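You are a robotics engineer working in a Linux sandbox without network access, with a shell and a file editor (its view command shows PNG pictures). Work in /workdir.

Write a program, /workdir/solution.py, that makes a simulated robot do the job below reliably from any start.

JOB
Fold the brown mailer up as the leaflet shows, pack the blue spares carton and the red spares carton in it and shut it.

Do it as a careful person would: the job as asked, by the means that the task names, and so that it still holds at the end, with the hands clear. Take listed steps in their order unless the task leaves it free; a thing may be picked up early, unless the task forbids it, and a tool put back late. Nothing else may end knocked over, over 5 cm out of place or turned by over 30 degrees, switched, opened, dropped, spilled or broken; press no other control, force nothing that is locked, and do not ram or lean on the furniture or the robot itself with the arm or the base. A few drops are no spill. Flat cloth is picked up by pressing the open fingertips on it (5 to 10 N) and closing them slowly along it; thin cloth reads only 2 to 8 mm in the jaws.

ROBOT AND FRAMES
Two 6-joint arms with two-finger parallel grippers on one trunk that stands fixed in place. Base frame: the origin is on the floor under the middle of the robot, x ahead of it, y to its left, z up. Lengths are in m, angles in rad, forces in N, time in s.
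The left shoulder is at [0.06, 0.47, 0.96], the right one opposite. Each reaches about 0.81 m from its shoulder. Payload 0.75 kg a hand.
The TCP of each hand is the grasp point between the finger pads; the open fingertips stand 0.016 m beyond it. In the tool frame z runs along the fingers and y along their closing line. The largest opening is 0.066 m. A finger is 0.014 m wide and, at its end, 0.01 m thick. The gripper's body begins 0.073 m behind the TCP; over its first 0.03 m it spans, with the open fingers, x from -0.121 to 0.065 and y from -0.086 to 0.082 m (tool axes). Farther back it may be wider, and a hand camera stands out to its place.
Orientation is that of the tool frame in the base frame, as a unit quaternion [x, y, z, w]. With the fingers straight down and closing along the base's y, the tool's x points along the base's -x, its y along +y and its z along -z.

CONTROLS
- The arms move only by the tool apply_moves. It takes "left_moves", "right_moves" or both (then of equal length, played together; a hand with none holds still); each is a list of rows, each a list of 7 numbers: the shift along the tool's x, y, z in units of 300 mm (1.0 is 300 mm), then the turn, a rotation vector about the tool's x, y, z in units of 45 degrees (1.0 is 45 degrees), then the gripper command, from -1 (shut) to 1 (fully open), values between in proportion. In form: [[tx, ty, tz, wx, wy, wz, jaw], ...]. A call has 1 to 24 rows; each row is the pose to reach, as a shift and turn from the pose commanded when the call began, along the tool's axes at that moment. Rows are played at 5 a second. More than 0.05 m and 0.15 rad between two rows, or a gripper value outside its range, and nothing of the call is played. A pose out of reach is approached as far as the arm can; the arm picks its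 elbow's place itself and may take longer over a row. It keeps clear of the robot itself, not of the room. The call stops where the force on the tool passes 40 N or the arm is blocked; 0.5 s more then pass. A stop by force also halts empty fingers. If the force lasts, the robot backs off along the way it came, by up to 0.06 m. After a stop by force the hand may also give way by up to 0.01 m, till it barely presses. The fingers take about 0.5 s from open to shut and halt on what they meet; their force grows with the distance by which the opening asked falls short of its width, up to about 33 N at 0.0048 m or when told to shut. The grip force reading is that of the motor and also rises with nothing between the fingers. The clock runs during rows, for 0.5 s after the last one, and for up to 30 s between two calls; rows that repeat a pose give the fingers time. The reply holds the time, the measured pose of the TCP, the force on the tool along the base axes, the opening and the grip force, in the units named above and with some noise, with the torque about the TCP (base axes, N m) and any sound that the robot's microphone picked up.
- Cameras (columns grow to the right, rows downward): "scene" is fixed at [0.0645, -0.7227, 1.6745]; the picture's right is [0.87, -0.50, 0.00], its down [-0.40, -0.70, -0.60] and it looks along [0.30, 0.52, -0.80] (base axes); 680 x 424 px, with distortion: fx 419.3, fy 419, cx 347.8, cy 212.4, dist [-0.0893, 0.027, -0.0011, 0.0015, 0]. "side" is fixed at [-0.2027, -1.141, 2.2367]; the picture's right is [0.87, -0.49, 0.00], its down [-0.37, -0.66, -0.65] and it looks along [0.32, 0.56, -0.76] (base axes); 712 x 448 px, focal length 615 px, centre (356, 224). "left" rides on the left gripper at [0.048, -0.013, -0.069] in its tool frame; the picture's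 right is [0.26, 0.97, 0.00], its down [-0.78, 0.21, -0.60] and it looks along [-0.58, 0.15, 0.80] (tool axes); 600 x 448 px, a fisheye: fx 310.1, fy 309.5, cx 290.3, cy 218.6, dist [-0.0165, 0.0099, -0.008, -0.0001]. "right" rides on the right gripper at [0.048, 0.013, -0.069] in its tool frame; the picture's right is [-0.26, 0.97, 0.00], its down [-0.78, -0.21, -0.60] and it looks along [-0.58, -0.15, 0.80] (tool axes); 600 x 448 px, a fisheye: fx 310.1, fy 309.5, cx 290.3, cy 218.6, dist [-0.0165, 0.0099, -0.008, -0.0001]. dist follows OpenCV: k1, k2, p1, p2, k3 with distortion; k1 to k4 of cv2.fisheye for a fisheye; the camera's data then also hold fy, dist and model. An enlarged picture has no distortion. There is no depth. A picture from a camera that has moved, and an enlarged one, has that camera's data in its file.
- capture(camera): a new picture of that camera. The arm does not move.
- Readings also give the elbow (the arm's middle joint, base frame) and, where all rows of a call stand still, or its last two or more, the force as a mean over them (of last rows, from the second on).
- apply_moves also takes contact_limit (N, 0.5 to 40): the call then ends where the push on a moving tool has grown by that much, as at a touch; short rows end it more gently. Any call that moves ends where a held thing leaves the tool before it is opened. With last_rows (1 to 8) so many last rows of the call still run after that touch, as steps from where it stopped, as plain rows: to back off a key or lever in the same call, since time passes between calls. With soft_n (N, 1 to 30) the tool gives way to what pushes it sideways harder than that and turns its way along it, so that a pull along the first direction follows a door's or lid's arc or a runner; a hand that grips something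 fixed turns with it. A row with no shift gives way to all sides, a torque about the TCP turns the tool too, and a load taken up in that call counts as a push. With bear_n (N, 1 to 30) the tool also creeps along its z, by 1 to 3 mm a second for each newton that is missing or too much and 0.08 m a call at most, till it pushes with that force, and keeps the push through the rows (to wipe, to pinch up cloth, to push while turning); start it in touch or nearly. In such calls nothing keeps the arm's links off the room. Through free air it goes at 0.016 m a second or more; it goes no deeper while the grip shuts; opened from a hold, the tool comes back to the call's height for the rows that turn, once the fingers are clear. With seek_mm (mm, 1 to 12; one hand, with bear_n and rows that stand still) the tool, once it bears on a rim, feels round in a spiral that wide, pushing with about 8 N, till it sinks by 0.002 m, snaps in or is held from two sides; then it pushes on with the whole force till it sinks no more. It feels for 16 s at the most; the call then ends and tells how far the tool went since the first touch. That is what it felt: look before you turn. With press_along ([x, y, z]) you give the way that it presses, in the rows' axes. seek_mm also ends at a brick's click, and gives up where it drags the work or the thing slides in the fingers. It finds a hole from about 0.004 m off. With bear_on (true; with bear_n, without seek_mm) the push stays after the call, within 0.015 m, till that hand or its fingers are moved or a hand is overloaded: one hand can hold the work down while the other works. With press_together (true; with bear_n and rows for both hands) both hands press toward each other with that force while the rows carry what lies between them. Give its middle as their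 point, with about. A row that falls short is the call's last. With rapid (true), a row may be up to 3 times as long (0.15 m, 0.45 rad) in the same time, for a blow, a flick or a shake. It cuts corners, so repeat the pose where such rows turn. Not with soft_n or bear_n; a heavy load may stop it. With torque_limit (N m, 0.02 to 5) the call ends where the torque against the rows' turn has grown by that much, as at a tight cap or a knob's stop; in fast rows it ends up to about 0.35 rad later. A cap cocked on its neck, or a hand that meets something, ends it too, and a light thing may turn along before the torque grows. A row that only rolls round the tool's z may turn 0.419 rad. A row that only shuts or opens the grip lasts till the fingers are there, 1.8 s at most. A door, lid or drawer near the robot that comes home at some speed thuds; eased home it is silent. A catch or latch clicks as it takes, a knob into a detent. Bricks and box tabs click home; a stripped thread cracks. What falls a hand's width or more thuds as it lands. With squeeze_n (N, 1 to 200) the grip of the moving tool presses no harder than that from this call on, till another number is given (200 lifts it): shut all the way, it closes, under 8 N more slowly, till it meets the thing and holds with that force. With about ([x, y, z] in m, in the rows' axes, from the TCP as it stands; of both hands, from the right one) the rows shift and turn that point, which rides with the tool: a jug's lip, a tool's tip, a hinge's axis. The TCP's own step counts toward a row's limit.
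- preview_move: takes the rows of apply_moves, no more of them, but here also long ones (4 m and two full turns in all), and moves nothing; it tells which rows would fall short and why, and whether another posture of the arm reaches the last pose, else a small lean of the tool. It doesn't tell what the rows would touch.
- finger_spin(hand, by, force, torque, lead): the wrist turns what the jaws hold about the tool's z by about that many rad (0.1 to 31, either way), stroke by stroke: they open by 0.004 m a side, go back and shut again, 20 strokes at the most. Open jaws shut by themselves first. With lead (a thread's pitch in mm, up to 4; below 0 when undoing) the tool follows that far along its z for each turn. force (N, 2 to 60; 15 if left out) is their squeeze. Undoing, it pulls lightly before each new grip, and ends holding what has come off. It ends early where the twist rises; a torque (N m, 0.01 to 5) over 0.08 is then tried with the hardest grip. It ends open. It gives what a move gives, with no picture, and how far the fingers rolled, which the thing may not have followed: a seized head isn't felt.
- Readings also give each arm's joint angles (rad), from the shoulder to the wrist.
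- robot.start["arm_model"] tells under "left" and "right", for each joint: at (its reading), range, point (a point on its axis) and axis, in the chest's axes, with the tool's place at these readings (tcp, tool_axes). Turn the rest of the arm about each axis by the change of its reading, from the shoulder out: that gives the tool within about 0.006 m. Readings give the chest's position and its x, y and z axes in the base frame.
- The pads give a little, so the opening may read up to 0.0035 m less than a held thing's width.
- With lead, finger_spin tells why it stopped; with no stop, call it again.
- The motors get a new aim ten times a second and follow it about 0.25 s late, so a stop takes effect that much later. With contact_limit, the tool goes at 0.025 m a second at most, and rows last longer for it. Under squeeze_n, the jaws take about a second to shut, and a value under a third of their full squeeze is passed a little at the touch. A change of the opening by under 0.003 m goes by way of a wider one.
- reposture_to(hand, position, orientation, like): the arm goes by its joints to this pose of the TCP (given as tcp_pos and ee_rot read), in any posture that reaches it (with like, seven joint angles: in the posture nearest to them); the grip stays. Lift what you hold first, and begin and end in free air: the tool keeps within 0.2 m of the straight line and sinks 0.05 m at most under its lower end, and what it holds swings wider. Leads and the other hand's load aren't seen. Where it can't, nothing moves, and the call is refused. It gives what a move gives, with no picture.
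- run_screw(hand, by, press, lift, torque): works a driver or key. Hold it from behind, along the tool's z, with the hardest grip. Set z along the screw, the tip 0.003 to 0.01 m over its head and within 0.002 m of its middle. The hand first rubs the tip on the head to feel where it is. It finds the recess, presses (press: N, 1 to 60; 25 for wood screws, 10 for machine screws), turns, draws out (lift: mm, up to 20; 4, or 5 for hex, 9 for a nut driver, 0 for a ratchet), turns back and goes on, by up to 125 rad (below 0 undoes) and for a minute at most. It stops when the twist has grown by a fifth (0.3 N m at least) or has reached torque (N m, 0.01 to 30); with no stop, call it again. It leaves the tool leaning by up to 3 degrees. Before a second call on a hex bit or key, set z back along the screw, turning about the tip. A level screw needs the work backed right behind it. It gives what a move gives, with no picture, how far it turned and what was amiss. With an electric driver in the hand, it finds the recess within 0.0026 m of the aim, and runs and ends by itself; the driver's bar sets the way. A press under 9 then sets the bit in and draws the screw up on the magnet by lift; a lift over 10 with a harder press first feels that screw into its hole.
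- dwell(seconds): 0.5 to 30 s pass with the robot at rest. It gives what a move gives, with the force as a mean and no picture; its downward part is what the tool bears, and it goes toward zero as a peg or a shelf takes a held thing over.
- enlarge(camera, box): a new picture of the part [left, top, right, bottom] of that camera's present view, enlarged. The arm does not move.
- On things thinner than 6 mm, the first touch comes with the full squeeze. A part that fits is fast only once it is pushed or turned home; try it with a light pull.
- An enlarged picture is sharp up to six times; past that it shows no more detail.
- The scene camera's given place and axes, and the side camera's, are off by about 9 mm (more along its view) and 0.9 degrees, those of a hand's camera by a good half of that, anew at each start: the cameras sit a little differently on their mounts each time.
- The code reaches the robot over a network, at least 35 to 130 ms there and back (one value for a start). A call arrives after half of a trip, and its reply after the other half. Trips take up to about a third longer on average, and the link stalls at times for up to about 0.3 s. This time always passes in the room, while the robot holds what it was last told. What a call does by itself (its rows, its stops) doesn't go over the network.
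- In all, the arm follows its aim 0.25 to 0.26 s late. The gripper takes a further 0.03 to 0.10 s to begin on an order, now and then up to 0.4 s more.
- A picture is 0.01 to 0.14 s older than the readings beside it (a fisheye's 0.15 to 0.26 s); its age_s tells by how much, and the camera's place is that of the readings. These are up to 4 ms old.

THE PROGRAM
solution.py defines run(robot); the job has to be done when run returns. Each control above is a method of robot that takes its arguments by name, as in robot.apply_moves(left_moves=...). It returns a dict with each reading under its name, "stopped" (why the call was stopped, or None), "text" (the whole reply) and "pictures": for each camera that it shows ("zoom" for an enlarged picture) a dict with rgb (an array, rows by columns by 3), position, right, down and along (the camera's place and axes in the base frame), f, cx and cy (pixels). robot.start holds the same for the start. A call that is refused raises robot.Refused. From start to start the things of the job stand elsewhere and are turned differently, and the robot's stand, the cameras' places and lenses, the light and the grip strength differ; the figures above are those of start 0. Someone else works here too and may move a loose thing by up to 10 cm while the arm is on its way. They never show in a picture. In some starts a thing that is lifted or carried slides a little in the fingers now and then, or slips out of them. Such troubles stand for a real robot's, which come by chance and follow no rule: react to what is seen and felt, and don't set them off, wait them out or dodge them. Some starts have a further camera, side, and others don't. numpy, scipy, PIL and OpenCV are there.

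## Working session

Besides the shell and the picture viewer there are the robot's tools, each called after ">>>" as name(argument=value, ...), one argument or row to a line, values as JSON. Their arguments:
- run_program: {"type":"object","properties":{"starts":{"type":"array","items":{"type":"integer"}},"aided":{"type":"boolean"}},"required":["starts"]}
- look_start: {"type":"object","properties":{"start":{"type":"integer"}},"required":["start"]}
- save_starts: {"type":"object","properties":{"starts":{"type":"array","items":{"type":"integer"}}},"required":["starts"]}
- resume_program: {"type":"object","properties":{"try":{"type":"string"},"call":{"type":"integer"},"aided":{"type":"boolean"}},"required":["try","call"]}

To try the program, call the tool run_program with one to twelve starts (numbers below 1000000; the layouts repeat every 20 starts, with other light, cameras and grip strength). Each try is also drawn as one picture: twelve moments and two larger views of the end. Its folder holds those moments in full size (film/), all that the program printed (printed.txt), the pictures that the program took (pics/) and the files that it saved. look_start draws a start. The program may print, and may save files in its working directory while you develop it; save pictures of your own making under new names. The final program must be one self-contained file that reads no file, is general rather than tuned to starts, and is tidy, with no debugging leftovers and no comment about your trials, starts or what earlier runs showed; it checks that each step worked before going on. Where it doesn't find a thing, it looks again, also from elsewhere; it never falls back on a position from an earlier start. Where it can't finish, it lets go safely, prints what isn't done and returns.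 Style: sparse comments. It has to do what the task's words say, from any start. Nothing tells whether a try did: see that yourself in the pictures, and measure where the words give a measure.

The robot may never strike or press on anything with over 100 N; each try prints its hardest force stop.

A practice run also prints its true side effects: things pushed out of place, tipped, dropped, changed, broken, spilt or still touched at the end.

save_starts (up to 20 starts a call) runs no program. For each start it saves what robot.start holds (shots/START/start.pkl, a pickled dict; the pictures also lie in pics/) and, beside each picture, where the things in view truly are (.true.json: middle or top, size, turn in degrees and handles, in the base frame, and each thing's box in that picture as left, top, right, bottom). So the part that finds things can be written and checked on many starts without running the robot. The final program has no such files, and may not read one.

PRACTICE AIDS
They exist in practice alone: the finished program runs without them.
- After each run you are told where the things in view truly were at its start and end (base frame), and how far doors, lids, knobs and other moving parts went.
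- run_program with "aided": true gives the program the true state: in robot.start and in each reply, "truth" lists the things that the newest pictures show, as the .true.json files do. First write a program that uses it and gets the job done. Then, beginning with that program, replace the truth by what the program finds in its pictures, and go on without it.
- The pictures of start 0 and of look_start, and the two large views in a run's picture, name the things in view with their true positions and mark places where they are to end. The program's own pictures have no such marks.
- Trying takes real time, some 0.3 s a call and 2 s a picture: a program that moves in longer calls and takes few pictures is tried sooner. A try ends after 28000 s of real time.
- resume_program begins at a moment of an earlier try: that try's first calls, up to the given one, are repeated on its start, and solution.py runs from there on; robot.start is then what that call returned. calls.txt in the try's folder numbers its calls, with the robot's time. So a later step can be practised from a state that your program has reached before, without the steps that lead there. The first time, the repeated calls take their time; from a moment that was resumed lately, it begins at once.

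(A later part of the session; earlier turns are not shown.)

```bash
cd /workdir; cat src/a_base.py src/b_arm.py src/c_model.py
```

```text
"""Fold the mailer as its leaflet shows, pack the two spares cartons and shut it.

Places on the mailer are (u, v, z) in mm: u from the middle of its base toward the lid,
v to the left, z up from the table. Angles of creases are in degrees, 0 when flat.
"""
from collections import namedtuple

import cv2
import numpy as np
from scipy.ndimage import map_coordinates
from scipy.optimize import least_squares
from scipy.spatial.transform import Rotation

LEFT, RIGHT = 1, -1
SIDES = (LEFT, RIGHT)
NAME = {LEFT: 'left', RIGHT: 'right'}
OPEN, SHUT = 1.0, -1.0


class Failed(Exception):
    """A step that could not be done."""


# ---------------------------------------------------------------- geometry

def unit(v):
    v = np.asarray(v, float)
    return v / np.linalg.norm(v, axis=-1, keepdims=True)


def turn(vector):
    return cv2.Rodrigues(np.asarray(vector, float))[0]


def turn_of(R):
    return Rotation.from_matrix(R).as_rotvec()


def pose(R=None, p=(0, 0, 0)):
    T = np.eye(4)
    if R is not None:
        T[:3, :3] = R
    T[:3, 3] = p
    return T


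def inverse(T):
    return pose(T[:3, :3].T, -T[:3, :3].T @ T[:3, 3])


def carry(T, points):
    return np.asarray(points, float) @ T[:3, :3].T + T[:3, 3]


def nudge(six):
    return pose(turn(six[3:]), six[:3])


def between(A, B):
    """The shift and turn from pose A to pose B, in A's axes."""
    D = inverse(A) @ B
    return np.r_[D[:3, 3], turn_of(D[:3, :3])]


def flat_pose(x, y, yaw, z):
    return pose(turn([0, 0, yaw]), [x, y, z])


def wrap(angle):
    return (angle + np.pi) % (2 * np.pi) - np.pi


def sind(degrees):
    return np.sin(np.radians(degrees))


def cosd(degrees):
    return np.cos(np.radians(degrees))


def stance(facing, ahead=0.0, left=0.0):
    """Tool axes for fingers that point down, but `ahead` degrees toward +x and `left` toward +y.

    The hand's camera looks toward the compass angle `facing`; the jaws close across that.
    """
    upright = turn([0, 0, np.radians(facing)]) @ np.diag([-1.0, 1.0, -1.0])
    return turn(np.radians([left, -ahead, 0])) @ upright


# ---------------------------------------------------------------- the arms

JOINTS = [0, 1, 3, 4, 5, 6]
TO_TIP = pose(p=(0, 0, 0.016))
# A joint at rest lies off its command by a sag and by friction, both growing with the weight it bears.
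SAG = np.radians([0, 0.149, 0.147, 0.77, 0.3, 0])
FRICTION = np.radians([0.27, 0.12, 0.10, 0.21, 0.12, 0.38])
LOAD_FRICTION = np.radians([0, 0.084, 0.095, 0, 0, 0])
STRAIGHTEST = 0.55
STIFFNESS = np.array([55, 220, 240, 55, 120, 40])

# Where the fingertips are to go, the jaw command (None keeps it), mm a row, and the force to exert there.
# With no step the arm goes by its joints.
Waypoint = namedtuple('Waypoint', 'tip jaw step push', defaults=(None, None, 30, (0, 0, 0)))


class Arm:
    """One arm: its kinematics, what has been learnt of its errors, and what it was last told."""

    def __init__(self, start, side):
        self.side, self.name = side, NAME[side]
        model = start['arm_model'][self.name]
        chest = np.array(start['chest position'])
        self.at = np.array(model['at'])[JOINTS]
        self.limits = np.array(model['range'])[JOINTS]
        self.points = np.array(model['point'])[JOINTS] + chest
        self.axes = unit(np.array(model['axis'])[JOINTS])
        axes = Rotation.from_matrix(np.array(model['tool_axes']).T).as_matrix()
        self.tool = pose(axes, np.array(model['tcp']) + chest)
        self.shoulder = self.points[1]
        self.offsets = np.zeros(6)
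        self.mount = np.zeros(6)
        self.read(start)
        self.jaw = float(np.clip(self.width / 0.033 - 1, -1, 1))
        self.rebase()

    def chain(self, q):
        """The tool's pose, and a point on each joint's axis with that axis."""
        R, t, points, axes = np.eye(3), np.zeros(3), [], []
        for point, axis, angle in zip(self.points, self.axes, q - self.at):
            points.append(R @ point + t)
            axes.append(R @ axis)
            Q = turn(axis * angle)
            t, R = t + R @ (point - Q @ point), R @ Q
        return pose(R, t) @ self.tool, np.array(points), np.array(axes)

    def forward(self, q):
        return self.chain(q)[0]

    def load(self, q):
        """The torque that the arm's own weight puts on each joint."""
        T, points, axes = self.chain(q)
        masses = [(2, (points[1] + points[2]) / 2, 0.8), (3, (points[2] + points[4]) / 2, 0.85),
                  (6, carry(T, [-0.01, 0, -0.11]), 0.9)]
        return sum(-9.8 * mass * np.cross(axes, middle - points)[:, 2] * (np.arange(6) < count)
                   for count, middle, mass in masses)

    def solve(self, tip, q):
        """Joint readings near q that put the fingertips at this pose, and how far they miss.

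        The tool leans a little off rather than the elbow straightening or the forearm rolling far.
        """
        q = np.array(q, float)
        for _ in range(60):
            T, points, axes = self.chain(q + self.offsets)
            T = T @ TO_TIP
            error = np.r_[tip[:3, 3] - T[:3, 3], 0.04 * turn_of(tip[:3, :3] @ T[:3, :3].T)]
            ease = np.diag([0, 0, 0.05 * (q[2] < STRAIGHTEST), 0.003, 0, 0])
            J = np.vstack([np.hstack([np.cross(axes, T[:3, 3] - points), 0.04 * axes]).T, ease])
            step = np.linalg.solve(J.T @ J + 2e-6 * np.eye(6), J.T @ np.r_[error, ease @ ([0, 0, STRAIGHTEST, 0, 0, 0] - q)])
            step *= min(1.0, 0.3 / (np.abs(step).max() + 1e-12))
            q = np.clip(q + step, self.limits[:, 0] + 0.03, self.limits[:, 1] - 0.03)
            if np.abs(step).max() < 1e-4:
                break
        return q, np.linalg.norm(error * np.repeat([1, 0.3], 3))

    def posture(self, tip):
        """Joint readings for this pose with the elbow up and the forearm least rolled, or None."""
        heading = np.arctan2(*(tip[:2, 3] - self.shoulder[:2])[::-1])
        found = [self.solve(tip, [heading, 0.6, 1.2, 0, 1.1, roll]) for roll in (-2.1, 0, 2.1)]
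        found = [q for q, miss in found if miss < 0.002 and abs(q[3]) < 1.9]
        return min(found, key=lambda q: abs(q[3]) + 0.1 * abs(q[5]), default=None)

    def read(self, reply):
        key = self.name + '_'
        self.joints = np.array(reply[key + 'joint angles'])[JOINTS]
        self.reading = pose(Rotation.from_quat(reply[key + 'ee_rot']).as_matrix(), reply[key + 'tcp_pos'])
        self.width = reply[key + 'width']
        self.force = np.array(reply[key + 'ft_force'])

    def corrected(self, reading, joints):
        return self.forward(joints + self.offsets) @ inverse(self.forward(joints)) @ reading

    @property
    def tip(self):
        return self.corrected(self.reading, self.joints) @ TO_TIP

    def rebase(self):
        self.sent, self.aim, self.q = self.reading, self.tip, self.joints
        self.lead, self.push = np.zeros(6), np.zeros(3)

    def command(self, q):
        """The pose to ask for, so that the soft joints come to rest at q while exerting self.push."""
        T, points, axes = self.chain(q)
        load = self.load(q)
        effort = np.cross(axes, (T @ TO_TIP)[:3, 3] - points) @ self.push
        friction = FRICTION + LOAD_FRICTION * np.abs(load)
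        self.lead = np.clip(self.lead + 4 * (q - self.q) / friction, -1, 1)
        self.q = q
        return self.forward(q - SAG * load + friction * self.lead + effort / STIFFNESS)

    def swing(self, tip):
        start, goal = self.q, self.posture(tip)
        if goal is None:
            self.rebase()
            raise Failed('a pose is out of reach of the %s arm' % self.name)
        path = [self.forward(q) for q in np.linspace(start, goal, 7)]
        longest = max(max(np.linalg.norm(between(A, B).reshape(2, 3), axis=1) / [0.036, 0.12])
                      for A, B in zip(path, path[1:]))
        self.aim, self.push = tip, np.zeros(3)
        return [(self.command(q), self.jaw) for q in np.linspace(start, goal, int(6 * longest) + 2)[1:]]

    def rows(self, way):
        """Cuts a list of waypoints into rows of (command, jaw)."""
        rows = []
        for goal, jaw, step, push in way:
            self.jaw = self.jaw if jaw is None else jaw
            if step is None:
                rows += self.swing(goal)
                continue
            start, six = self.aim, between(self.aim, self.aim if goal is None else goal)
            pushed, more = self.push, np.array(push) - self.push
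            count = int(np.ceil(max(np.linalg.norm(six[:3]) * 1000 / step, np.linalg.norm(six[3:]) / 0.11,
                                    np.linalg.norm(more * [1, 1, 0.4]) / 2, 1) - 1e-6))
            for k in range(1, count + 1):
                self.aim, self.push = start @ nudge(six * k / count), pushed + more * k / count
                q, miss = self.solve(self.aim, self.q)
                if miss > 0.002:
                    self.rebase()
                    raise Failed('a pose is out of reach of the %s arm' % self.name)
                rows.append((self.command(q), self.jaw))
        short = []
        for (A, _), (B, jaw) in zip([(self.sent, None)] + rows, rows):
            six = between(A, B)
            count = int(max(np.linalg.norm(six.reshape(2, 3), axis=1) / [0.048, 0.143])) + 1
            short += [(A @ nudge(six * k / count), jaw) for k in range(1, count + 1)]
        return short


class Hands:
    """Moves the two arms by the true places of their fingertips."""

    def __init__(self, robot):
        self.robot = robot
        self.arm = {side: Arm(robot.start, side) for side in SIDES}
        self.clicks = 0

    def take(self, reply):
        self.reply = reply
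        for arm in self.arm.values():
            arm.read(reply)

    def play(self, rows, **options):
        """Plays rows for one or both arms; False if the call was cut short."""
        length = max(len(r) for r in rows.values())
        for first in range(0, length, 24):
            moves, last = {}, {}
            for side, path in rows.items():
                arm = self.arm[side]
                part = [path[min(k, len(path) - 1)] for k in range(first, min(length, first + 24))]
                moves[arm.name + '_moves'] = [
                    [*(between(arm.sent, T) / np.repeat([0.3, np.pi / 4], 3)).tolist(), float(jaw)] for T, jaw in part]
                last[side] = part[-1][0]
            self.take(self.robot.apply_moves(**moves, **options))
            if self.reply['stopped'] or any('out of reach' in key for key in self.reply):
                for side in rows:
                    self.arm[side].rebase()
                return False
            for side in rows:
                self.arm[side].sent = last[side]
        return True

    def move(self, ways, **options):
        return self.play({side: self.arm[side].rows(way) for side, way in ways.items()}, **options)

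    def jump(self, side, tip, like=None):
        """Goes through free air by the joints, which also settles what pose the arm was last told."""
        arm = self.arm[side]
        q, miss = arm.solve(tip, arm.q if like is None else like)
        if miss > 0.002:
            raise Failed('a pose is out of reach of the %s arm' % arm.name)
        arm.push = np.zeros(3)
        T = arm.command(q)
        self.take(self.robot.reposture_to(hand=arm.name, position=T[:3, 3].tolist(),
                                          orientation=Rotation.from_matrix(T[:3, :3]).as_quat().tolist(),
                                          like=np.insert(q, 2, 0).tolist()))
        arm.sent, arm.aim = T, tip
        if self.reply['stopped']:
            arm.rebase()
            raise Failed('the %s arm was stopped on its way' % arm.name)
# ---------------------------------------------------------------- the mailer's shape

CARD = 0.003


def mirrored(half):
    return half + [(u, -v) for u, v in half[::-1] if v]


def cut_panels():
    """Each panel's name, parent, direction from its crease, the crease's place, and outline."""
    ear = [(55, 90), (106.5, 90), (106, 111.5), (91, 137.5), (59.5, 137.5), (55, 133)]
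    notch = [(-98.5, 0), (-99.9, 5.2), (-103.7, 9.1), (-109, 10.5)]
    tuck = [(209.4, 78.2), (240, 78.2), (248, 76.7), (255, 72.2), (259.5, 65.7), (261, 57.8)]
    panels = [
        ('base', None, None, 0, mirrored([(-51.5, 93.3), (51.5, 93.3)])),
        ('front', 'base', (-1, 0), 51.5, mirrored(notch + [(-109, 90.5), (-51.5, 90.5)])),
        ('back', 'base', (1, 0), 51.5, mirrored([(51.5, 90.5), (109.6, 90.5)])),
        ('lid', 'back', (1, 0), 109.6, mirrored([(109.6, 83), (209.4, 83)])),
        ('tuck', 'lid', (1, 0), 209.4, mirrored(tuck))]
    for side in SIDES:
        for name, parent, crease, outline in [
                ('front ear', 'front', 90, [(-u, v) for u, v in ear]),
                ('back ear', 'back', 90, ear),
                ('outer', 'base', 93.3, [(-53, 93.3), (53, 93.3), (53, 151.1), (-53, 151.1)]),
                ('top', ('outer', side), 151.1, [(-48.5, 151.1), (48.5, 151.1), (48.2, 158), (-48.2, 158)]),
                ('inner', ('top', side), 158, [(-48.2, 158), (48.2, 158), (45.5, 214), (9.5, 214), (7.5, 217.6),
                                               (-7.5, 217.6), (-9.5, 214), (-45.5, 214)]),
                ('wing', 'lid', 82, [(113, 82), (202.8, 82), (186, 131.5), (155, 131.5), (137, 120.5),
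                                     (123.5, 108), (116, 96.6)])]:
            panels.append(((name, side), parent, (0, side), crease, [(u, v * side) for u, v in outline]))
    return panels


class Pattern:
    """The flat pattern as a map of panels, with points along every panel's edges and inside it."""

    def __init__(self):
        self.panels = cut_panels()
        self.names = [panel[0] for panel in self.panels]
        self.map = np.full((1200, 1200), -1, np.int16)
        for k, panel in enumerate(self.panels):
            cv2.fillPoly(self.map, [np.round(np.array(panel[4]) * 2 + 600).astype(np.int32)], k)
        points, normals, owners = [], [], []
        for k, panel in enumerate(self.panels):
            corners = np.array(panel[4], float)
            sense = np.sign(cv2.contourArea(corners.astype(np.float32), True))
            for a, b in zip(corners, np.roll(corners, -1, 0)):
                length = np.linalg.norm(b - a)
                for s in np.linspace(2, length - 2, int(length / 4) + 1) if length > 7 else []:
                    points.append([*(a + (b - a) * s / length) / 1000, 0])
                    normals.append(np.array([b[1] - a[1], a[0] - b[0], 0]) * sense / length)
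                    owners.append(k)
        self.points, self.normals, self.owners = np.array(points), np.array(normals), np.array(owners)
        self.cut = self.panel_at(self.points + self.normals * 0.0012) < 0

    def panel_at(self, points):
        index = np.clip(np.round(points[..., :2] * 2000 + 600), 0, 1199).astype(int)
        return self.map[index[..., 1], index[..., 0]]

    def fold(self, base, angles):
        """The poses of all panels, for the base's pose on the table and the creases' angles."""
        poses = {None: base @ pose(p=(0, 0, CARD / 2))}
        for name, parent, way, crease, _ in self.panels:
            poses[name] = poses[parent]
            if angles.get(name):
                R = turn(np.array([way[1], -way[0], 0]) * np.radians(angles[name]))
                pivot = np.array([*way, 0]) * crease / 1000
                poses[name] = poses[parent] @ pose(R, pivot - R @ pivot)
        return np.array([poses[name] for name in self.names])

    def first_hit(self, poses, eye, points):
        """For rays from the eye through the points: the panel met first, and at what share of the way."""
        R, t = poses[:, :3, :3], poses[:, :3, 3]
        origin = np.einsum('kji,kj->ki', R, eye - t)
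        rays = (points - eye) @ R
        share = -origin[:, None, 2] / np.where(np.abs(rays[..., 2]) < 1e-9, 1e-9, rays[..., 2])
        own = self.panel_at(origin[:, None] + rays * share[..., None]) == np.arange(len(poses))[:, None]
        share = np.where(own & (share > 0), share, np.inf)
        return np.where(np.isfinite(share.min(0)), share.argmin(0), -1), share.min(0)

    def edge_places(self, poses, index, faces):
        T = poses[self.owners[index]]
        return np.einsum('nij,nj->ni', T[:, :3, :3], self.points[index] + faces[:, None] * [0, 0, CARD / 2]) + T[:, :3, 3]

    def visible_edges(self, poses, eye, focal):
        """The edge points where brown card ends in the picture: index, face seen, place, way out, way along."""
        index = np.arange(len(self.points))
        R = poses[self.owners, :3, :3]
        out, up = np.einsum('nij,nj->ni', R, self.normals), R[:, :, 2]
        ray = eye - self.edge_places(poses, index, np.zeros(len(index)))
        distance = np.linalg.norm(ray, axis=1)
        facing = (ray * up).sum(1) / distance
        faces = np.sign(facing)
        P = self.edge_places(poses, index, faces)
        cut_seen = self.cut & ((ray * out).sum(1) / distance * CARD * focal / distance > 1.2)
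        inside = self.first_hit(poses, eye, P - out * 0.002)[1]
        behind, outside = self.first_hit(poses, eye, P + out * 0.004)
        free = (np.minimum(inside, outside) > 1 - 0.002 / distance) & (np.abs(facing) > 0.15)
        use = free & (cut_seen | (behind < 0))
        return index[use], faces[use], P[use], out[use], np.cross(up, out)[use]


PATTERN = Pattern()
```

```bash
cd /workdir; cat src/f_fold.py; cat dev/h.py dev/f.py dev/x2.py
```

```text
# ---------------------------------------------------------------- folding

U, V, Z = np.eye(3)
TAPER = 15
LID_PLACE = np.array([0.355, 0.135, np.radians(20)])
WORK_PLACE = np.array([0.37, 0.06, 0.0])


def links(hinge, out, lengths, angles, up=Z):
    """The end of a row of panels that lie along `out` when flat, and the last one's angle."""
    total = np.cumsum(angles)
    return hinge + np.dot(lengths, np.outer(cosd(total), out) + np.outer(sind(total), up)), total[-1]


def lid_links(angles, reach=209.5):
    lengths = np.diff(np.minimum([0, 58.1, 157.9, 209.5], reach))
    return links(np.array([51.5, 0, 1.5]), U, lengths, np.where(lengths > 0, angles, 0))


def side_links(side, angles, u=0.0, reach=120.7):
    lengths = np.diff(np.minimum([0, 57.8, 64.7, 120.7], reach))
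    return links(np.array([u, side * 93.3, 1.5]), side * V, lengths, np.where(lengths > 0, angles, 0))


class Folder(Bench):
    """The strokes that fold the mailer."""

    def __init__(self, robot):
        super().__init__(robot)
        self.way_out = {side: [] for side in SIDES}

    def angle(self, *names):
        return np.array([self.angles.get(name, 0.0) for name in names]).squeeze()

    def home(self, side):
        """From here a hand sees the whole mailer and can turn above it."""
        arm = self.arm[side]
        spot = carry(self.base, [-0.02, side * 0.2, 0.175])
        spot[0] = max(spot[0], 0.3)
        return Waypoint(pose(self.base[:3, :3] @ stance(-90 * side), spot), OPEN, None)

    def way_in(self, side, *way):
        """These waypoints, the first reached by the joints; they are kept to leave by."""
        self.way_out[side] = [point._replace(jaw=None, push=(0, 0, 0), step=25) for point in way[::-1]]
        return [way[0]._replace(step=None), *way[1:]]

    def leave(self, side):
        way, self.way_out[side] = self.way_out[side], []
        return [Waypoint(), *way, self.home(side)]

    def go_home(self, *sides):
        self.move({side: self.leave(side) for side in sides})

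    def press(self, side, u, v, R, force, jaw=SHUT):
        """The way to press the fingertips on flat card."""
        z = 4 + np.abs(R[2, :2]) @ [7, 9]
        way = self.way_in(side, self.at(u - 110 * R[0, 2], v - 110 * R[1, 2], 130, R, jaw), self.at(u, v, z + 12, R, step=25))
        return way + [self.at(u, v, z, R, step=4), self.at(u, v, z, R, push=(0, 0, -force))]

    def hold_side(self, side, force=15):
        return self.press(side, 0, side * 184, stance(90 * side, 0, -14 * side), force)

    def touch(self, point, normal, R, push, width=0, step=30):
        """A fingertip's leading corner at a point of the card whose outward normal is given.

        With the jaws shut it is the fingers' outside; with a width it is the pad that faces the card,
        and with a negative width the outside of the nearer finger.
        """
        x, y = np.tanh(6 * normal @ R)[:2]
        across = -np.sign(y) * width / 2 + (9 * y if width <= 0 else 0)
        jaw = abs(width) / 33 - 1
        return self.at(*(point + R @ [7 * x, across, 0]), R, jaw, step, push)

    def behind(self, edge, angle, out, overlap, R, across=0.0, along=0.0, gap=0.0, width=0):
        """A fingertip `overlap` mm past a flap's edge, against its outside, with forces across and along it.

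        While the flap is flatter than the finger's face, its edge lies on that face.
        """
        face = max(angle, np.degrees(np.arctan2(-R[2, 2], -R[:, 2] @ out)) + TAPER * (width <= 0))
        way = lambda a: cosd(a) * out + sind(a) * Z
        point = edge + 1.5 * way(angle - 90) - overlap * way(face) + gap * out
        return self.touch(point, way(face - 90), R, across * way(angle + 90) - along * way(angle), width)

    def bite(self, side, edge, angle, out, R, most, width=66):
        """Sets a finger down just outside a flap's edge; gives how far it reaches under that edge."""
        overlap = np.clip(edge[2] - 3 - 10 * abs(R[:, 2] @ out) - 7 * abs(R[2, 0]), -1.5, most)
        start = self.behind(edge, angle, out, overlap, R, gap=7, width=width)
        above = [start._replace(tip=pose(p=(0, 0, z / 1000)) @ start.tip) for z in (max(110 - edge[2], 50), overlap + 11)]
        self.move({side: self.way_in(side, above[0]) + [above[1], start._replace(step=4, push=(0, 0, -1.0 * (overlap < 0)))]})
        return overlap

    def stroke(self, side, way, back):
        """Plays a stroke whose first waypoint makes the touch, then eases back and keeps the way out."""
        self.move({side: [way[0]._replace(step=3, push=(0, 0, 0)), *way, way[-1]]})
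        self.trace(side, 'stroke', True)
        self.move({side: back})
        self.way_out[side] = [self.rise(side, max(50, 130 - self.where(side)[2]))]

    def drag(self, goal):
        """Slides the mailer toward a place with a hand on each side wall."""
        self.move({side: self.hold_side(side, 6) for side in SIDES})
        grips = {side: inverse(self.base) @ self.arm[side].aim for side in SIDES}
        start, change = self.place, np.r_[(goal - self.place)[:2], wrap(goal[2] - self.place[2])]
        count = int(np.linalg.norm(change * [1, 1, 0.2]) / 0.012) + 2
        ways = {}
        for side in SIDES:
            tips = [flat_pose(*(start + change * k / count), self.table) @ grips[side] for k in range(count + 1)]
            ways[side] = [Waypoint(B, push=2.5 * unit((B - A)[:3, 3] + 1e-9) - 6 * Z) for A, B in zip(tips, tips[1:])]
        self.move(ways)
        self.place = start + change
        self.move({side: [self.rise(side, 0), self.rise(side, 12, step=4), self.rise(side, 135), self.home(side)] for side in SIDES})
        self.way_out = {side: [] for side in SIDES}

    def lift_lid(self):
        """Lifts the tuck's edge with a pad, so that the back wall keeps an angle."""
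        rest, R = self.angle('back', 'lid', 'tuck'), stance(-90, -4, -3)
        edge = lambda more: lid_links(rest + [more, np.interp(more, [0, 12, 30], [0, 14, 24]), min(more / 3, 5)])
        overlap = self.bite(LEFT, edge(0)[0] + 45 * V, edge(0)[1], U, R, 20)

        def point(more, force, gap=0):
            spot, angle = edge(more)
            return self.behind(spot + 45 * V, angle, U, overlap, R, force * min(more / 10, 1), force * np.interp(angle, [25, 60], [3, 1.5]), gap, 66)

        mores = np.r_[0, 0.5, 2:12:2, 12:46 - rest[0]:3]
        self.stroke(LEFT, [point(more, 1) for more in mores],
                    [point(more, 0.6) for more in mores[-3:5:-2]] + [point(mores[6], 0, 22)._replace(step=8)])

    def fold_back(self, most):
        """Pushes the back wall over past upright, sliding down the lid to the wall itself."""
        rest = self.angle('back', 'lid', 'tuck')

        def point(angle, force, gap=0.0):
            overlap = np.interp(angle, [65, 85, 125], [32, 45, 161])
            R = stance(0, -np.interp(angle, [20, 50, 115, 160], [0, 20, 20, 0]), -np.interp(angle, [20, 50], [12, 8]))
            angles = np.r_[angle, rest[1:] + force * np.interp(overlap, [32, 150], [10, 0]) * np.array([1, 0.2])]
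            across = force * np.interp(angle, [125, 145], [140, 220]) / (209.5 - overlap)
            if angle < 66:
                return self.behind(*lid_links(angles), U, overlap, R, across, force * np.interp(angle, [20, 50], [1.5, 0.4]), gap)
            return self.behind(*lid_links(angles, 209.5 - overlap), U, 0, R, across)

        first = point(rest[0], 0, 14)
        self.move({LEFT: self.way_in(LEFT, first._replace(tip=pose(p=(0, 0, 0.08)) @ first.tip)) + [first]})
        self.move({LEFT: [point(rest[0], 0)] + [point(a, 1) for a in np.r_[rest[0] + 8:most:5, most]] + [Waypoint()._replace(push=point(most, 1).push)]})
        self.trace(LEFT, 'fold back', True)
        self.move({LEFT: [point(a, 0.5 * (a > 95)) for a in np.arange(most - 6, 62, -7)]})
        self.way_out[LEFT] = [self.rise(LEFT, 60)]

    def fold_front(self, most, wait=0):
        """Lifts the front wall's edge with a pad or, once the finger gets under it, pushes the wall over past upright."""
        rest = float(self.angle('front'))
        edge = lambda angle: links(np.array([-51.5, np.interp(rest, [5, 15], [-52, -66]), 1.5]), -U, [57.5], [angle])
        lean = lambda angle: stance(-90, np.interp(angle, [60, 140], [4, 12]), np.interp(rest, [5, 15], [3, 14]))
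        width = lambda angle: np.interp(angle, [30, 90], [66, 26])
        overlap = self.bite(RIGHT, *edge(rest), -U, lean(rest), 14, width(rest))
        most = most if overlap > 7 else 62

        def point(angle, force, gap=0):
            across = min((angle - rest) / 15, 1) * np.interp(angle, [125, 145], [175, 230]) / (57.5 - overlap * (angle > 90))
            along = np.interp(angle, [25, 75], [5, 4 if overlap < 7 else 0])
            return self.behind(*edge(angle), -U, overlap, lean(angle), force * across, force * along, gap, width(angle))

        low = 0.6 * most - 14
        self.stroke(RIGHT, [point(angle, 1) for angle in np.r_[rest, rest + 3:most:5, most]] + [point(most, 1)] * (5 * wait),
                    [point(angle, 0.5 * (angle > low + 20)) for angle in np.arange(most - 6, low, -8)] + [point(low, 0, 10)])

    def lift_side(self, side):
        """Lifts a side wall's edge with a pad, so that a finger can get behind it."""
        rest, R = self.angle(('outer', side), ('top', side), ('inner', side)), stance(180, 0, -4 * side)
        edge = lambda more: side_links(side, rest + [more, np.interp(more, [0, 10, 30], [0, 12, 18]), np.interp(more, [0, 10, 30], [0, 10, 14])], 22)
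        overlap = self.bite(side, *edge(0), side * V, R, 15)

        def point(more, force, gap=0):
            return self.behind(*edge(more), side * V, overlap, R, force * min(more / 10, 1), force * np.interp(more, [10, 30], [2.5, 1.5]), gap, 66)

        mores = np.r_[0, 1, 3:12:3, 12:48 - rest[0]:4]
        self.stroke(side, [point(more, 1) for more in mores],
                    [point(more, 0.6) for more in mores[-3:4:-2]] + [point(mores[5], 0, 18)._replace(step=8)])

    def fold_ear(self, wall, side, most):
        """Pushes an ear's end inward and on past square."""
        end = 1 if wall == 'back' else -1
        hinge = np.array([end * (51.5 + 17 * cosd(self.angle(wall))), side * 90, 17])
        rest = float(self.angle((wall + ' ear', side)))

        def point(angle, force, gap=0.0):
            way = lambda a: side * cosd(a) * V - end * sind(a) * U
            R = stance(180, np.interp(angle, [10, 70], [12, 27] if end > 0 else [0, 8]), -side * np.interp(angle, [10, 70], [26, 9] if end > 0 else [15, 15]))
            face = max(angle, 90)
            spot = hinge + 47.5 * way(angle) + 1.5 * way(angle - 90) - np.interp(angle, [60, 110], [11 if end > 0 else 7, 16]) * way(face)
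            spot = spot + gap * side * V + np.interp(angle, [90, 120], [7, 0]) * way(face)
            along = np.interp(angle, [10, 60], [2.5, 0])
            return self.touch(spot, way(face - 90), R, force * (1.1 * way(angle + 90) - along * way(angle)))

        first = point(rest, 0, 12)
        self.move({side: self.way_in(side, first._replace(tip=pose(p=self.base[:3, :3] @ [-0.03, side * 0.04, 0.11]) @ first.tip)) + [first]})
        way = [point(rest, 0)._replace(step=4)] + [point(a, 1) for a in np.r_[rest + 4:most:7, most]]
        self.move({side: way + [way[-1]]})
        self.trace(side, 'ear', True)
        self.move({side: [point(a, 0) for a in np.arange(most - 10, 60, -12)] + [point(60, 0, 12)]})
# ---- dev harness
import pickle, time as _time
LOG=open('log.txt','a')
def log(*a):
    f=lambda x: np.round(x,1).tolist() if isinstance(x,np.ndarray) else (round(float(x),2) if isinstance(x,(float,np.floating)) else x)
    print(*[f(x) for x in a],file=LOG,flush=True)
SHORT={'front wall':'F','back wall':'B','lid':'Lid','tuck flap':'T','lid tuck':'T','left':'l','right':'r','front ear':'FE','back ear':'BE','outer wall':'O','wall top':'Tp','inner wall':'I','lid wing':'W'}
def short(n):
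    n=n.replace('brown mailer ','')
    for k in sorted(SHORT,key=len,reverse=True): n=n.replace(k,SHORT[k])
    return n.replace(' ','')
class Spy:
    def __init__(s,robot): s.r=robot; s.start=robot.start; s.Refused=robot.Refused; s.n=0; s.truth={}; s.pics=[]; s.t=0; s.tt=-1; s.moved=True
    def __getattr__(s,name):
        def call(**kw):
            s.n+=1; r=getattr(s.r,name)(**kw); s.t=r.get('time',s.t)
            if r.get('truth'):
                if s.t!=s.tt and name in('capture','enlarge') and s.moved: s.truth={}; s.moved=False
                if name in('capture','enlarge'): s.truth.update({short(t['name']):t for t in r['truth']})
                else: s.truth={short(t['name']):t for t in r['truth']}; s.moved=True
            if name in('apply_moves','reposture_to'):
                extra=[l for l in r['text'].split('\n') if not l.startswith(('stops so far','time','left_','right_','chest','left joints','right joints'))]
                if extra: log('   TEXT',s.n,' | '.join(extra)[:300])
            return r
        return call
def tstr(job):
    T=job.robot.truth; m=T.get('brownmailer')
    out=' '.join('%s=%d'%(k,round(t['now'])) for k,t in sorted(T.items()) if 'now' in t and abs(t['now'])>1.5)
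    if m and job.place is not None:
        out+='  | box err %.0f %.0f %.1f tilt %s'%(*((np.array(m['centre'][:2])-job.place[:2])*1000),np.degrees(wrap(np.radians(m['yaw']+90)-job.place[2])),m['tilt'])
    return out
def watch(job,name,at=(30,0,50),size=0.5,cam='scene'):
    S=job.cams[cam]; P=carry(job.base,np.array(at)/1000); uv=S.pixels(P); w=size*S.focal/np.linalg.norm(P-S.pose[:3,3])/2
    Hh,W=S.light.shape
    p=job.robot.enlarge(camera=cam,box=[int(b) for b in (max(0,uv[0]-w),max(0,uv[1]-w*.62),min(W,uv[0]+w),min(Hh,uv[1]+w*.62))])['pictures']['zoom']
    cv2.imwrite(name+'.png',p['rgb'][:,:,::-1]); log('##',name,job.robot.n,tstr(job))
def hand(job,side,name):
    S=job.see(side); cv2.imwrite(name+'.png',S.lens['rgb'][:,:,::-1]); pickle.dump((S.lens,S.pose,job.robot.truth,job.place,job.table),open(name+'.pkl','wb')); log('##',name,job.robot.n,tstr(job)); return S
def st(job,side,tag=''):
    a=job.arm[side]; B=job.base[:3,:3]
    log('  ',tag,a.name[0],'tip',job.where(side),'err',B.T@(a.tip-a.aim)[:3,3]*1000,'F',B.T@a.force,'w',a.width*1000,'q',np.degrees(a.joints).round().astype(int).tolist())
def sa(job,side,tag=''):
    a=job.arm[side]; B=job.base[:3,:3]
    log('  ',tag,a.name[0],job.where(side),'e',B.T@(a.tip-a.aim)[:3,3]*1000,'w',a.width*1000,tstr(job))
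def snap(job):
    m=job.robot.truth.get('brownmailer')
    if m: job.place=np.array([*m['centre'][:2],np.radians(m['yaw']+90)])
def save(job,name):
    d={k:v for k,v in job.__dict__.items() if k not in('robot','arm','cams')}; d['way_out']={s:[tuple(p) for p in w] for s,w in job.way_out.items()}
    pickle.dump((d,{s:a.__dict__ for s,a in job.arm.items()},{k:c.lens for k,c in job.cams.items()},job.robot.n),open('ck_'+name+'.pkl','wb')); log('CHECKPOINT',name,'call',job.robot.n,'t',job.robot.t)
def begin(robot,cls):
    job=cls(Spy(robot)); job.cams={k:Sight(p) for k,p in robot.start['pictures'].items()}; return job
def load(robot,cls,run,name):
    import glob
    d,arms,cams,n=pickle.load(open(glob.glob('/workdir/runs/%s*/ck_%s.pkl'%(run,name))[0],'rb'))
    job=cls.__new__(cls); job.__dict__.update(d); job.robot=Spy(robot); job.robot.n=n; job.arm={}
    for s,a in arms.items(): job.arm[s]=Arm.__new__(Arm); job.arm[s].push=np.zeros(3); job.arm[s].__dict__.update(a)
    job.way_out={s:[Waypoint(*p) for p in w] for s,w in d.get('way_out',{1:[],-1:[]}).items()}
    job.cams={k:Sight(p) for k,p in cams.items()}; return job
KEYS={'F':'front','B':'back','Lid':'lid','T':'tuck'}
for _s,_c in((LEFT,'l'),(RIGHT,'r')):
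    for _k,_n in dict(FE='front ear',BE='back ear',O='outer',Tp='top',I='inner',W='wing').items(): KEYS[_c+_k]=(_n,_s)
def tang(job):
    for k,t in job.robot.truth.items():
        if k in KEYS: job.angles[KEYS[k]]=t['now']
def loc(job,name,*sides):
    S=[]
    for s in sides:
        S.append(job.see(s)); tang(job); cv2.imwrite(name+NAME[s][0]+'.png',S[-1].lens['rgb'][:,:,::-1])
    pickle.dump(([(x.lens,x.pose) for x in S],dict(job.angles),job.place,job.table,job.robot.truth),open(name+'.pkl','wb'))
    d,_=refine(S,lambda d:(PATTERN.fold(flat_pose(*(job.place+d),job.table),job.angles),[None]*len(S)),[.01,.01,.08],(20,12,8,5,3))
    job.place=job.place+d
    log('##',name,job.robot.n,'moved',d*[1000,1000,57.3],[agreement(x,PATTERN.fold(job.base,job.angles)) for x in S],tstr(job))
DRY=False
def look(j,name,*sides):
    loc(j,name,*sides)
def chain(B,L,T,r=209.5):
    p=np.array([51.5,1.5]); a=0
    for ang,ln in ((B,58.1),(L,99.8),(T,51.6)):
        a+=ang; d=min(ln,r); p=p+d*np.array([cosd(a),sind(a)]); r-=d
        if r<=0: break
    return p,a
def touch(j,P,n,R,force=0,step=30,jaw=None):
    n=np.array(n,float); k=R.T@n
    tip=np.array(P)+1.5*n+R@np.array([7*np.tanh(k[0]*6),9*np.tanh(k[1]*6),0])
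    return j.at(*tip,R,jaw,step,-force*n)
def run_way(j,side,way,n=4,tag=''):
    for k in range(0,len(way),n):
        j.move({side:way[k:k+n]}); sa(j,side,tag)
def sweep(*a): pass
class Dev(Folder):
    k=0
    def trace(j,side,tag,pic=False):
        sa(j,side,tag)
        if pic: j.k+=1; watch(j,'w%02d'%j.k,size=.42); tang(j)
    def observe(j,*sides):
        if DRY: return
        j.k+=1; watch(j,'w%02d'%j.k,size=.42); tang(j); loc(j,'o%02d'%j.k,*sides)
def dev(robot,run,name):
    j=load(robot,Dev,run,name)
    if not hasattr(j,'way_out'): j.way_out={s:[] for s in SIDES}
    return j
def fake(j,**k):
    if DRY:
        for a,b in k.items(): j.angles[KEYS[a]]=b
def run(robot):
    j=dev(robot,'013','flat')
    j.move({s:[j.home(s)] for s in SIDES})
    j.drag(LID_PLACE); j.observe(*SIDES); log(j.place*[1000,1000,57.3])
    j.move({RIGHT:j.press(RIGHT,-5,-5,stance(43,18,17),20)}); j.observe(LEFT)
    for k in range(3):
        j.lift_lid(); j.go_home(LEFT); fake(j,B=14,Lid=7); j.observe(LEFT)
        if j.angle('back')>9: break
    j.go_home(RIGHT); save(j,'lift')
    j.move({LEFT:j.press(LEFT,30,-5,stance(90,-8,-22),25)}); j.observe(RIGHT); save(j,'held'); sweep(j,LEFT,'F',0,142)
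    for k in range(3):
        j.fold_front(146); j.go_home(RIGHT); fake(j,F=(26,76)[k%2]); j.observe(RIGHT)
        if j.angle('front')>60: break
    save(j,'front0')
    for wait in (0,25)[:2-DRY]:
        j.fold_front(146,wait*(not DRY)); j.go_home(RIGHT); j.observe(RIGHT)
    j.move({RIGHT:j.hold_side(RIGHT),LEFT:j.leave(LEFT)}); j.observe(LEFT); save(j,'front'); sweep(j,RIGHT,'B',0,142)
    j.fold_back(146); j.go_home(LEFT,RIGHT); j.angles['back']=70; j.observe(*SIDES); save(j,'back')
    j.drag(WORK_PLACE); j.observe(*SIDES); save(j,'work')
```

>>> resume_program(
  try="013_start19",
  call=37,
  aided=true,
)

```text
start 19: the program crashed; ended at 306 s after 93 calls; force stops 0; side effects: mailer right inner is still touched; picture: runs/035_start19/film.png
truly, at the start (base frame, m): brown mailer middle [0.351, 0.015, 0.741], turned -65.0 degrees; blue spares carton middle [0.625, -0.107, 0.748], turned 157.0 degrees; brown mailer inside top [0.354, 0.017, 0.743], turned -65.0 degrees; red spares carton middle [0.524, -0.144, 0.748], turned -38.0 degrees; brown mailer right inner wall middle [0.429, -0.154, 0.741], turned to -0.0 degrees (shut 90.0, open 0.0); brown mailer right wall top middle [0.416, -0.126, 0.741], turned to -0.0 degrees (shut 90.0, open 0.0); brown mailer right outer wall middle [0.402, -0.096, 0.741], turned to -0.0 degrees (shut 90.0, open 0.0); brown mailer right front ear middle [0.326, -0.12, 0.741], turned to -0.0 degrees (shut 90.0, open 0.0); fifth rib middle [0.459, -0.373, 0.762], turned 0.0 degrees; third rib middle [0.491, -0.369, 0.762], turned 0.0 degrees; brown mailer left outer wall middle [0.3, 0.126, 0.741], turned to -0.0 degrees (shut 90.0, open 0.0); brown mailer right back ear middle [0.47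, -0.054, 0.741], turned to 0.0 degrees (shut 90.0, open 0.0); brown mailer left wall top middle [0.286, 0.156, 0.741], turned to -0.0 degrees (shut 90.0, open 0.0); brown mailer left back ear middle [0.376, 0.15, 0.741], turned to 0.0 degrees (shut 90.0, open 0.0); brown mailer left inner wall middle [0.273, 0.184, 0.741], turned to -0.0 degrees (shut 90.0, open 0.0); seventh rib middle [0.523, -0.377, 0.762], turned 0.0 degrees
truly, at the end (base frame, m): brown mailer middle [0.353, 0.124, 0.741], turned -69.0 degrees; blue spares carton middle [0.625, -0.107, 0.748], turned 157.0 degrees; brown mailer inside top [0.357, 0.126, 0.743], turned -69.0 degrees; red spares carton middle [0.524, -0.144, 0.748], turned -38.0 degrees; brown mailer right inner wall middle [0.42, -0.05, 0.741], turned to 0.2 degrees (shut 90.0, open 0.0); brown mailer right wall top middle [0.408, -0.02, 0.741], turned to -0.2 degrees (shut 90.0, open 0.0); brown mailer right outer wall middle [0.397, 0.01, 0.741], turned to -0.0 degrees (shut 90.0, open 0.0); brown mailer right back ear middle [0.467, 0.047, 0.742], turned to 0.0 degrees (shut 90.0, open 0.0); brown mailer right front ear middle [0.319, -0.009, 0.742], turned to 0.0 degrees (shut 90.0, open 0.0); brown mailer right lid wing middle [0.539, 0.085, 0.742], turned to 0.0 degrees (shut 90.0, open 0.0); brown mailer left inner wall middle [0.287, 0.298, 0.742], turned to -0.0 degrees (shut 90.0, open 0.0); brown mailer left wall top middle [0.298, 0.269, 0.742], turned to -0.0 degrees (shut 90.0, open 0.0); brown mailer left outer wall middle [0.31, 0.239, 0.742], turned to 0.1 degrees (shut 90.0, open 0.0); brown mailer back wall middle [0.429, 0.153, 0.742], turned to 0.5 degrees (shut 90.0, open 0.0); brown mailer front wall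 middle [0.278, 0.096, 0.742], turned to 0.1 degrees (shut 90.0, open 0.0); brown mailer left back ear middle [0.387, 0.257, 0.742], turned to 0.0 degrees (shut 90.0, open 0.0)
truly, parts that move: brown mailer right inner wall turns from 90 (shut) to 0 (open) degrees: -0 at the start, -0 to 0.2 on the way, 0.2 at the end; brown mailer right wall top turns from 90 (shut) to 0 (open) degrees: -0 at the start, -0.2 to -0 on the way, -0.2 at the end; brown mailer right outer wall turns from 90 (shut) to 0 (open) degrees: -0 at the start, -0 to 0.2 on the way, -0 at the end; brown mailer right front ear turns from 90 (shut) to 0 (open) degrees: -0 at the start, -0 to -0 on the way, 0 at the end; brown mailer left outer wall turns from 90 (shut) to 0 (open) degrees: -0 at the start, -0 to 0.1 on the way, 0.1 at the end; brown mailer right back ear turns from 90 (shut) to 0 (open) degrees: 0 at the start, 0 to 0.1 on the way, 0 at the end; brown mailer left wall top turns from 90 (shut) to 0 (open) degrees: -0 at the start, -0 to -0 on the way, -0 at the end; brown mailer left back ear turns from 90 (shut) to 0 (open) degrees: 0 at the start, 0 to 0.1 on the way, 0 at the end
Traceback (most recent call last):
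  File "solution.py", line 995, in run
    j.fold_back(146); j.go_home(LEFT,RIGHT); j.angles['back']=70; j.observe(*SIDES); save(j,'back')
    ~~~~~~~~~~~^^^^^
  File "solution.py", line 815, in fold_back
    self.move({LEFT: self.way_in(LEFT, first._replace(tip=pose(p=(0, 0, 0.08)) @ first.tip)) + [first]})
    ~~~~~~~~~^^^^^^^^^^^^^^^^^^^^^^^^^^^^^^^^^^^^^^^^^^^^^^^^^^^^^^^^^^^^^^^^^^^^^^^^^^^^^^^^^^^^^^^^^^^
  File "solution.py", line 273, in move
    return self.play({side: self.arm[side].rows(way) for side, way in ways.items()}, **options)
                            ~~~~~~~~~~~~~~~~~~~^^^^^
  File "solution.py", line 229, in rows
    raise Failed('a pose is out of reach of the %s arm' % self.name)
<run_path>.Failed: a pose is out of reach of the left arm
```

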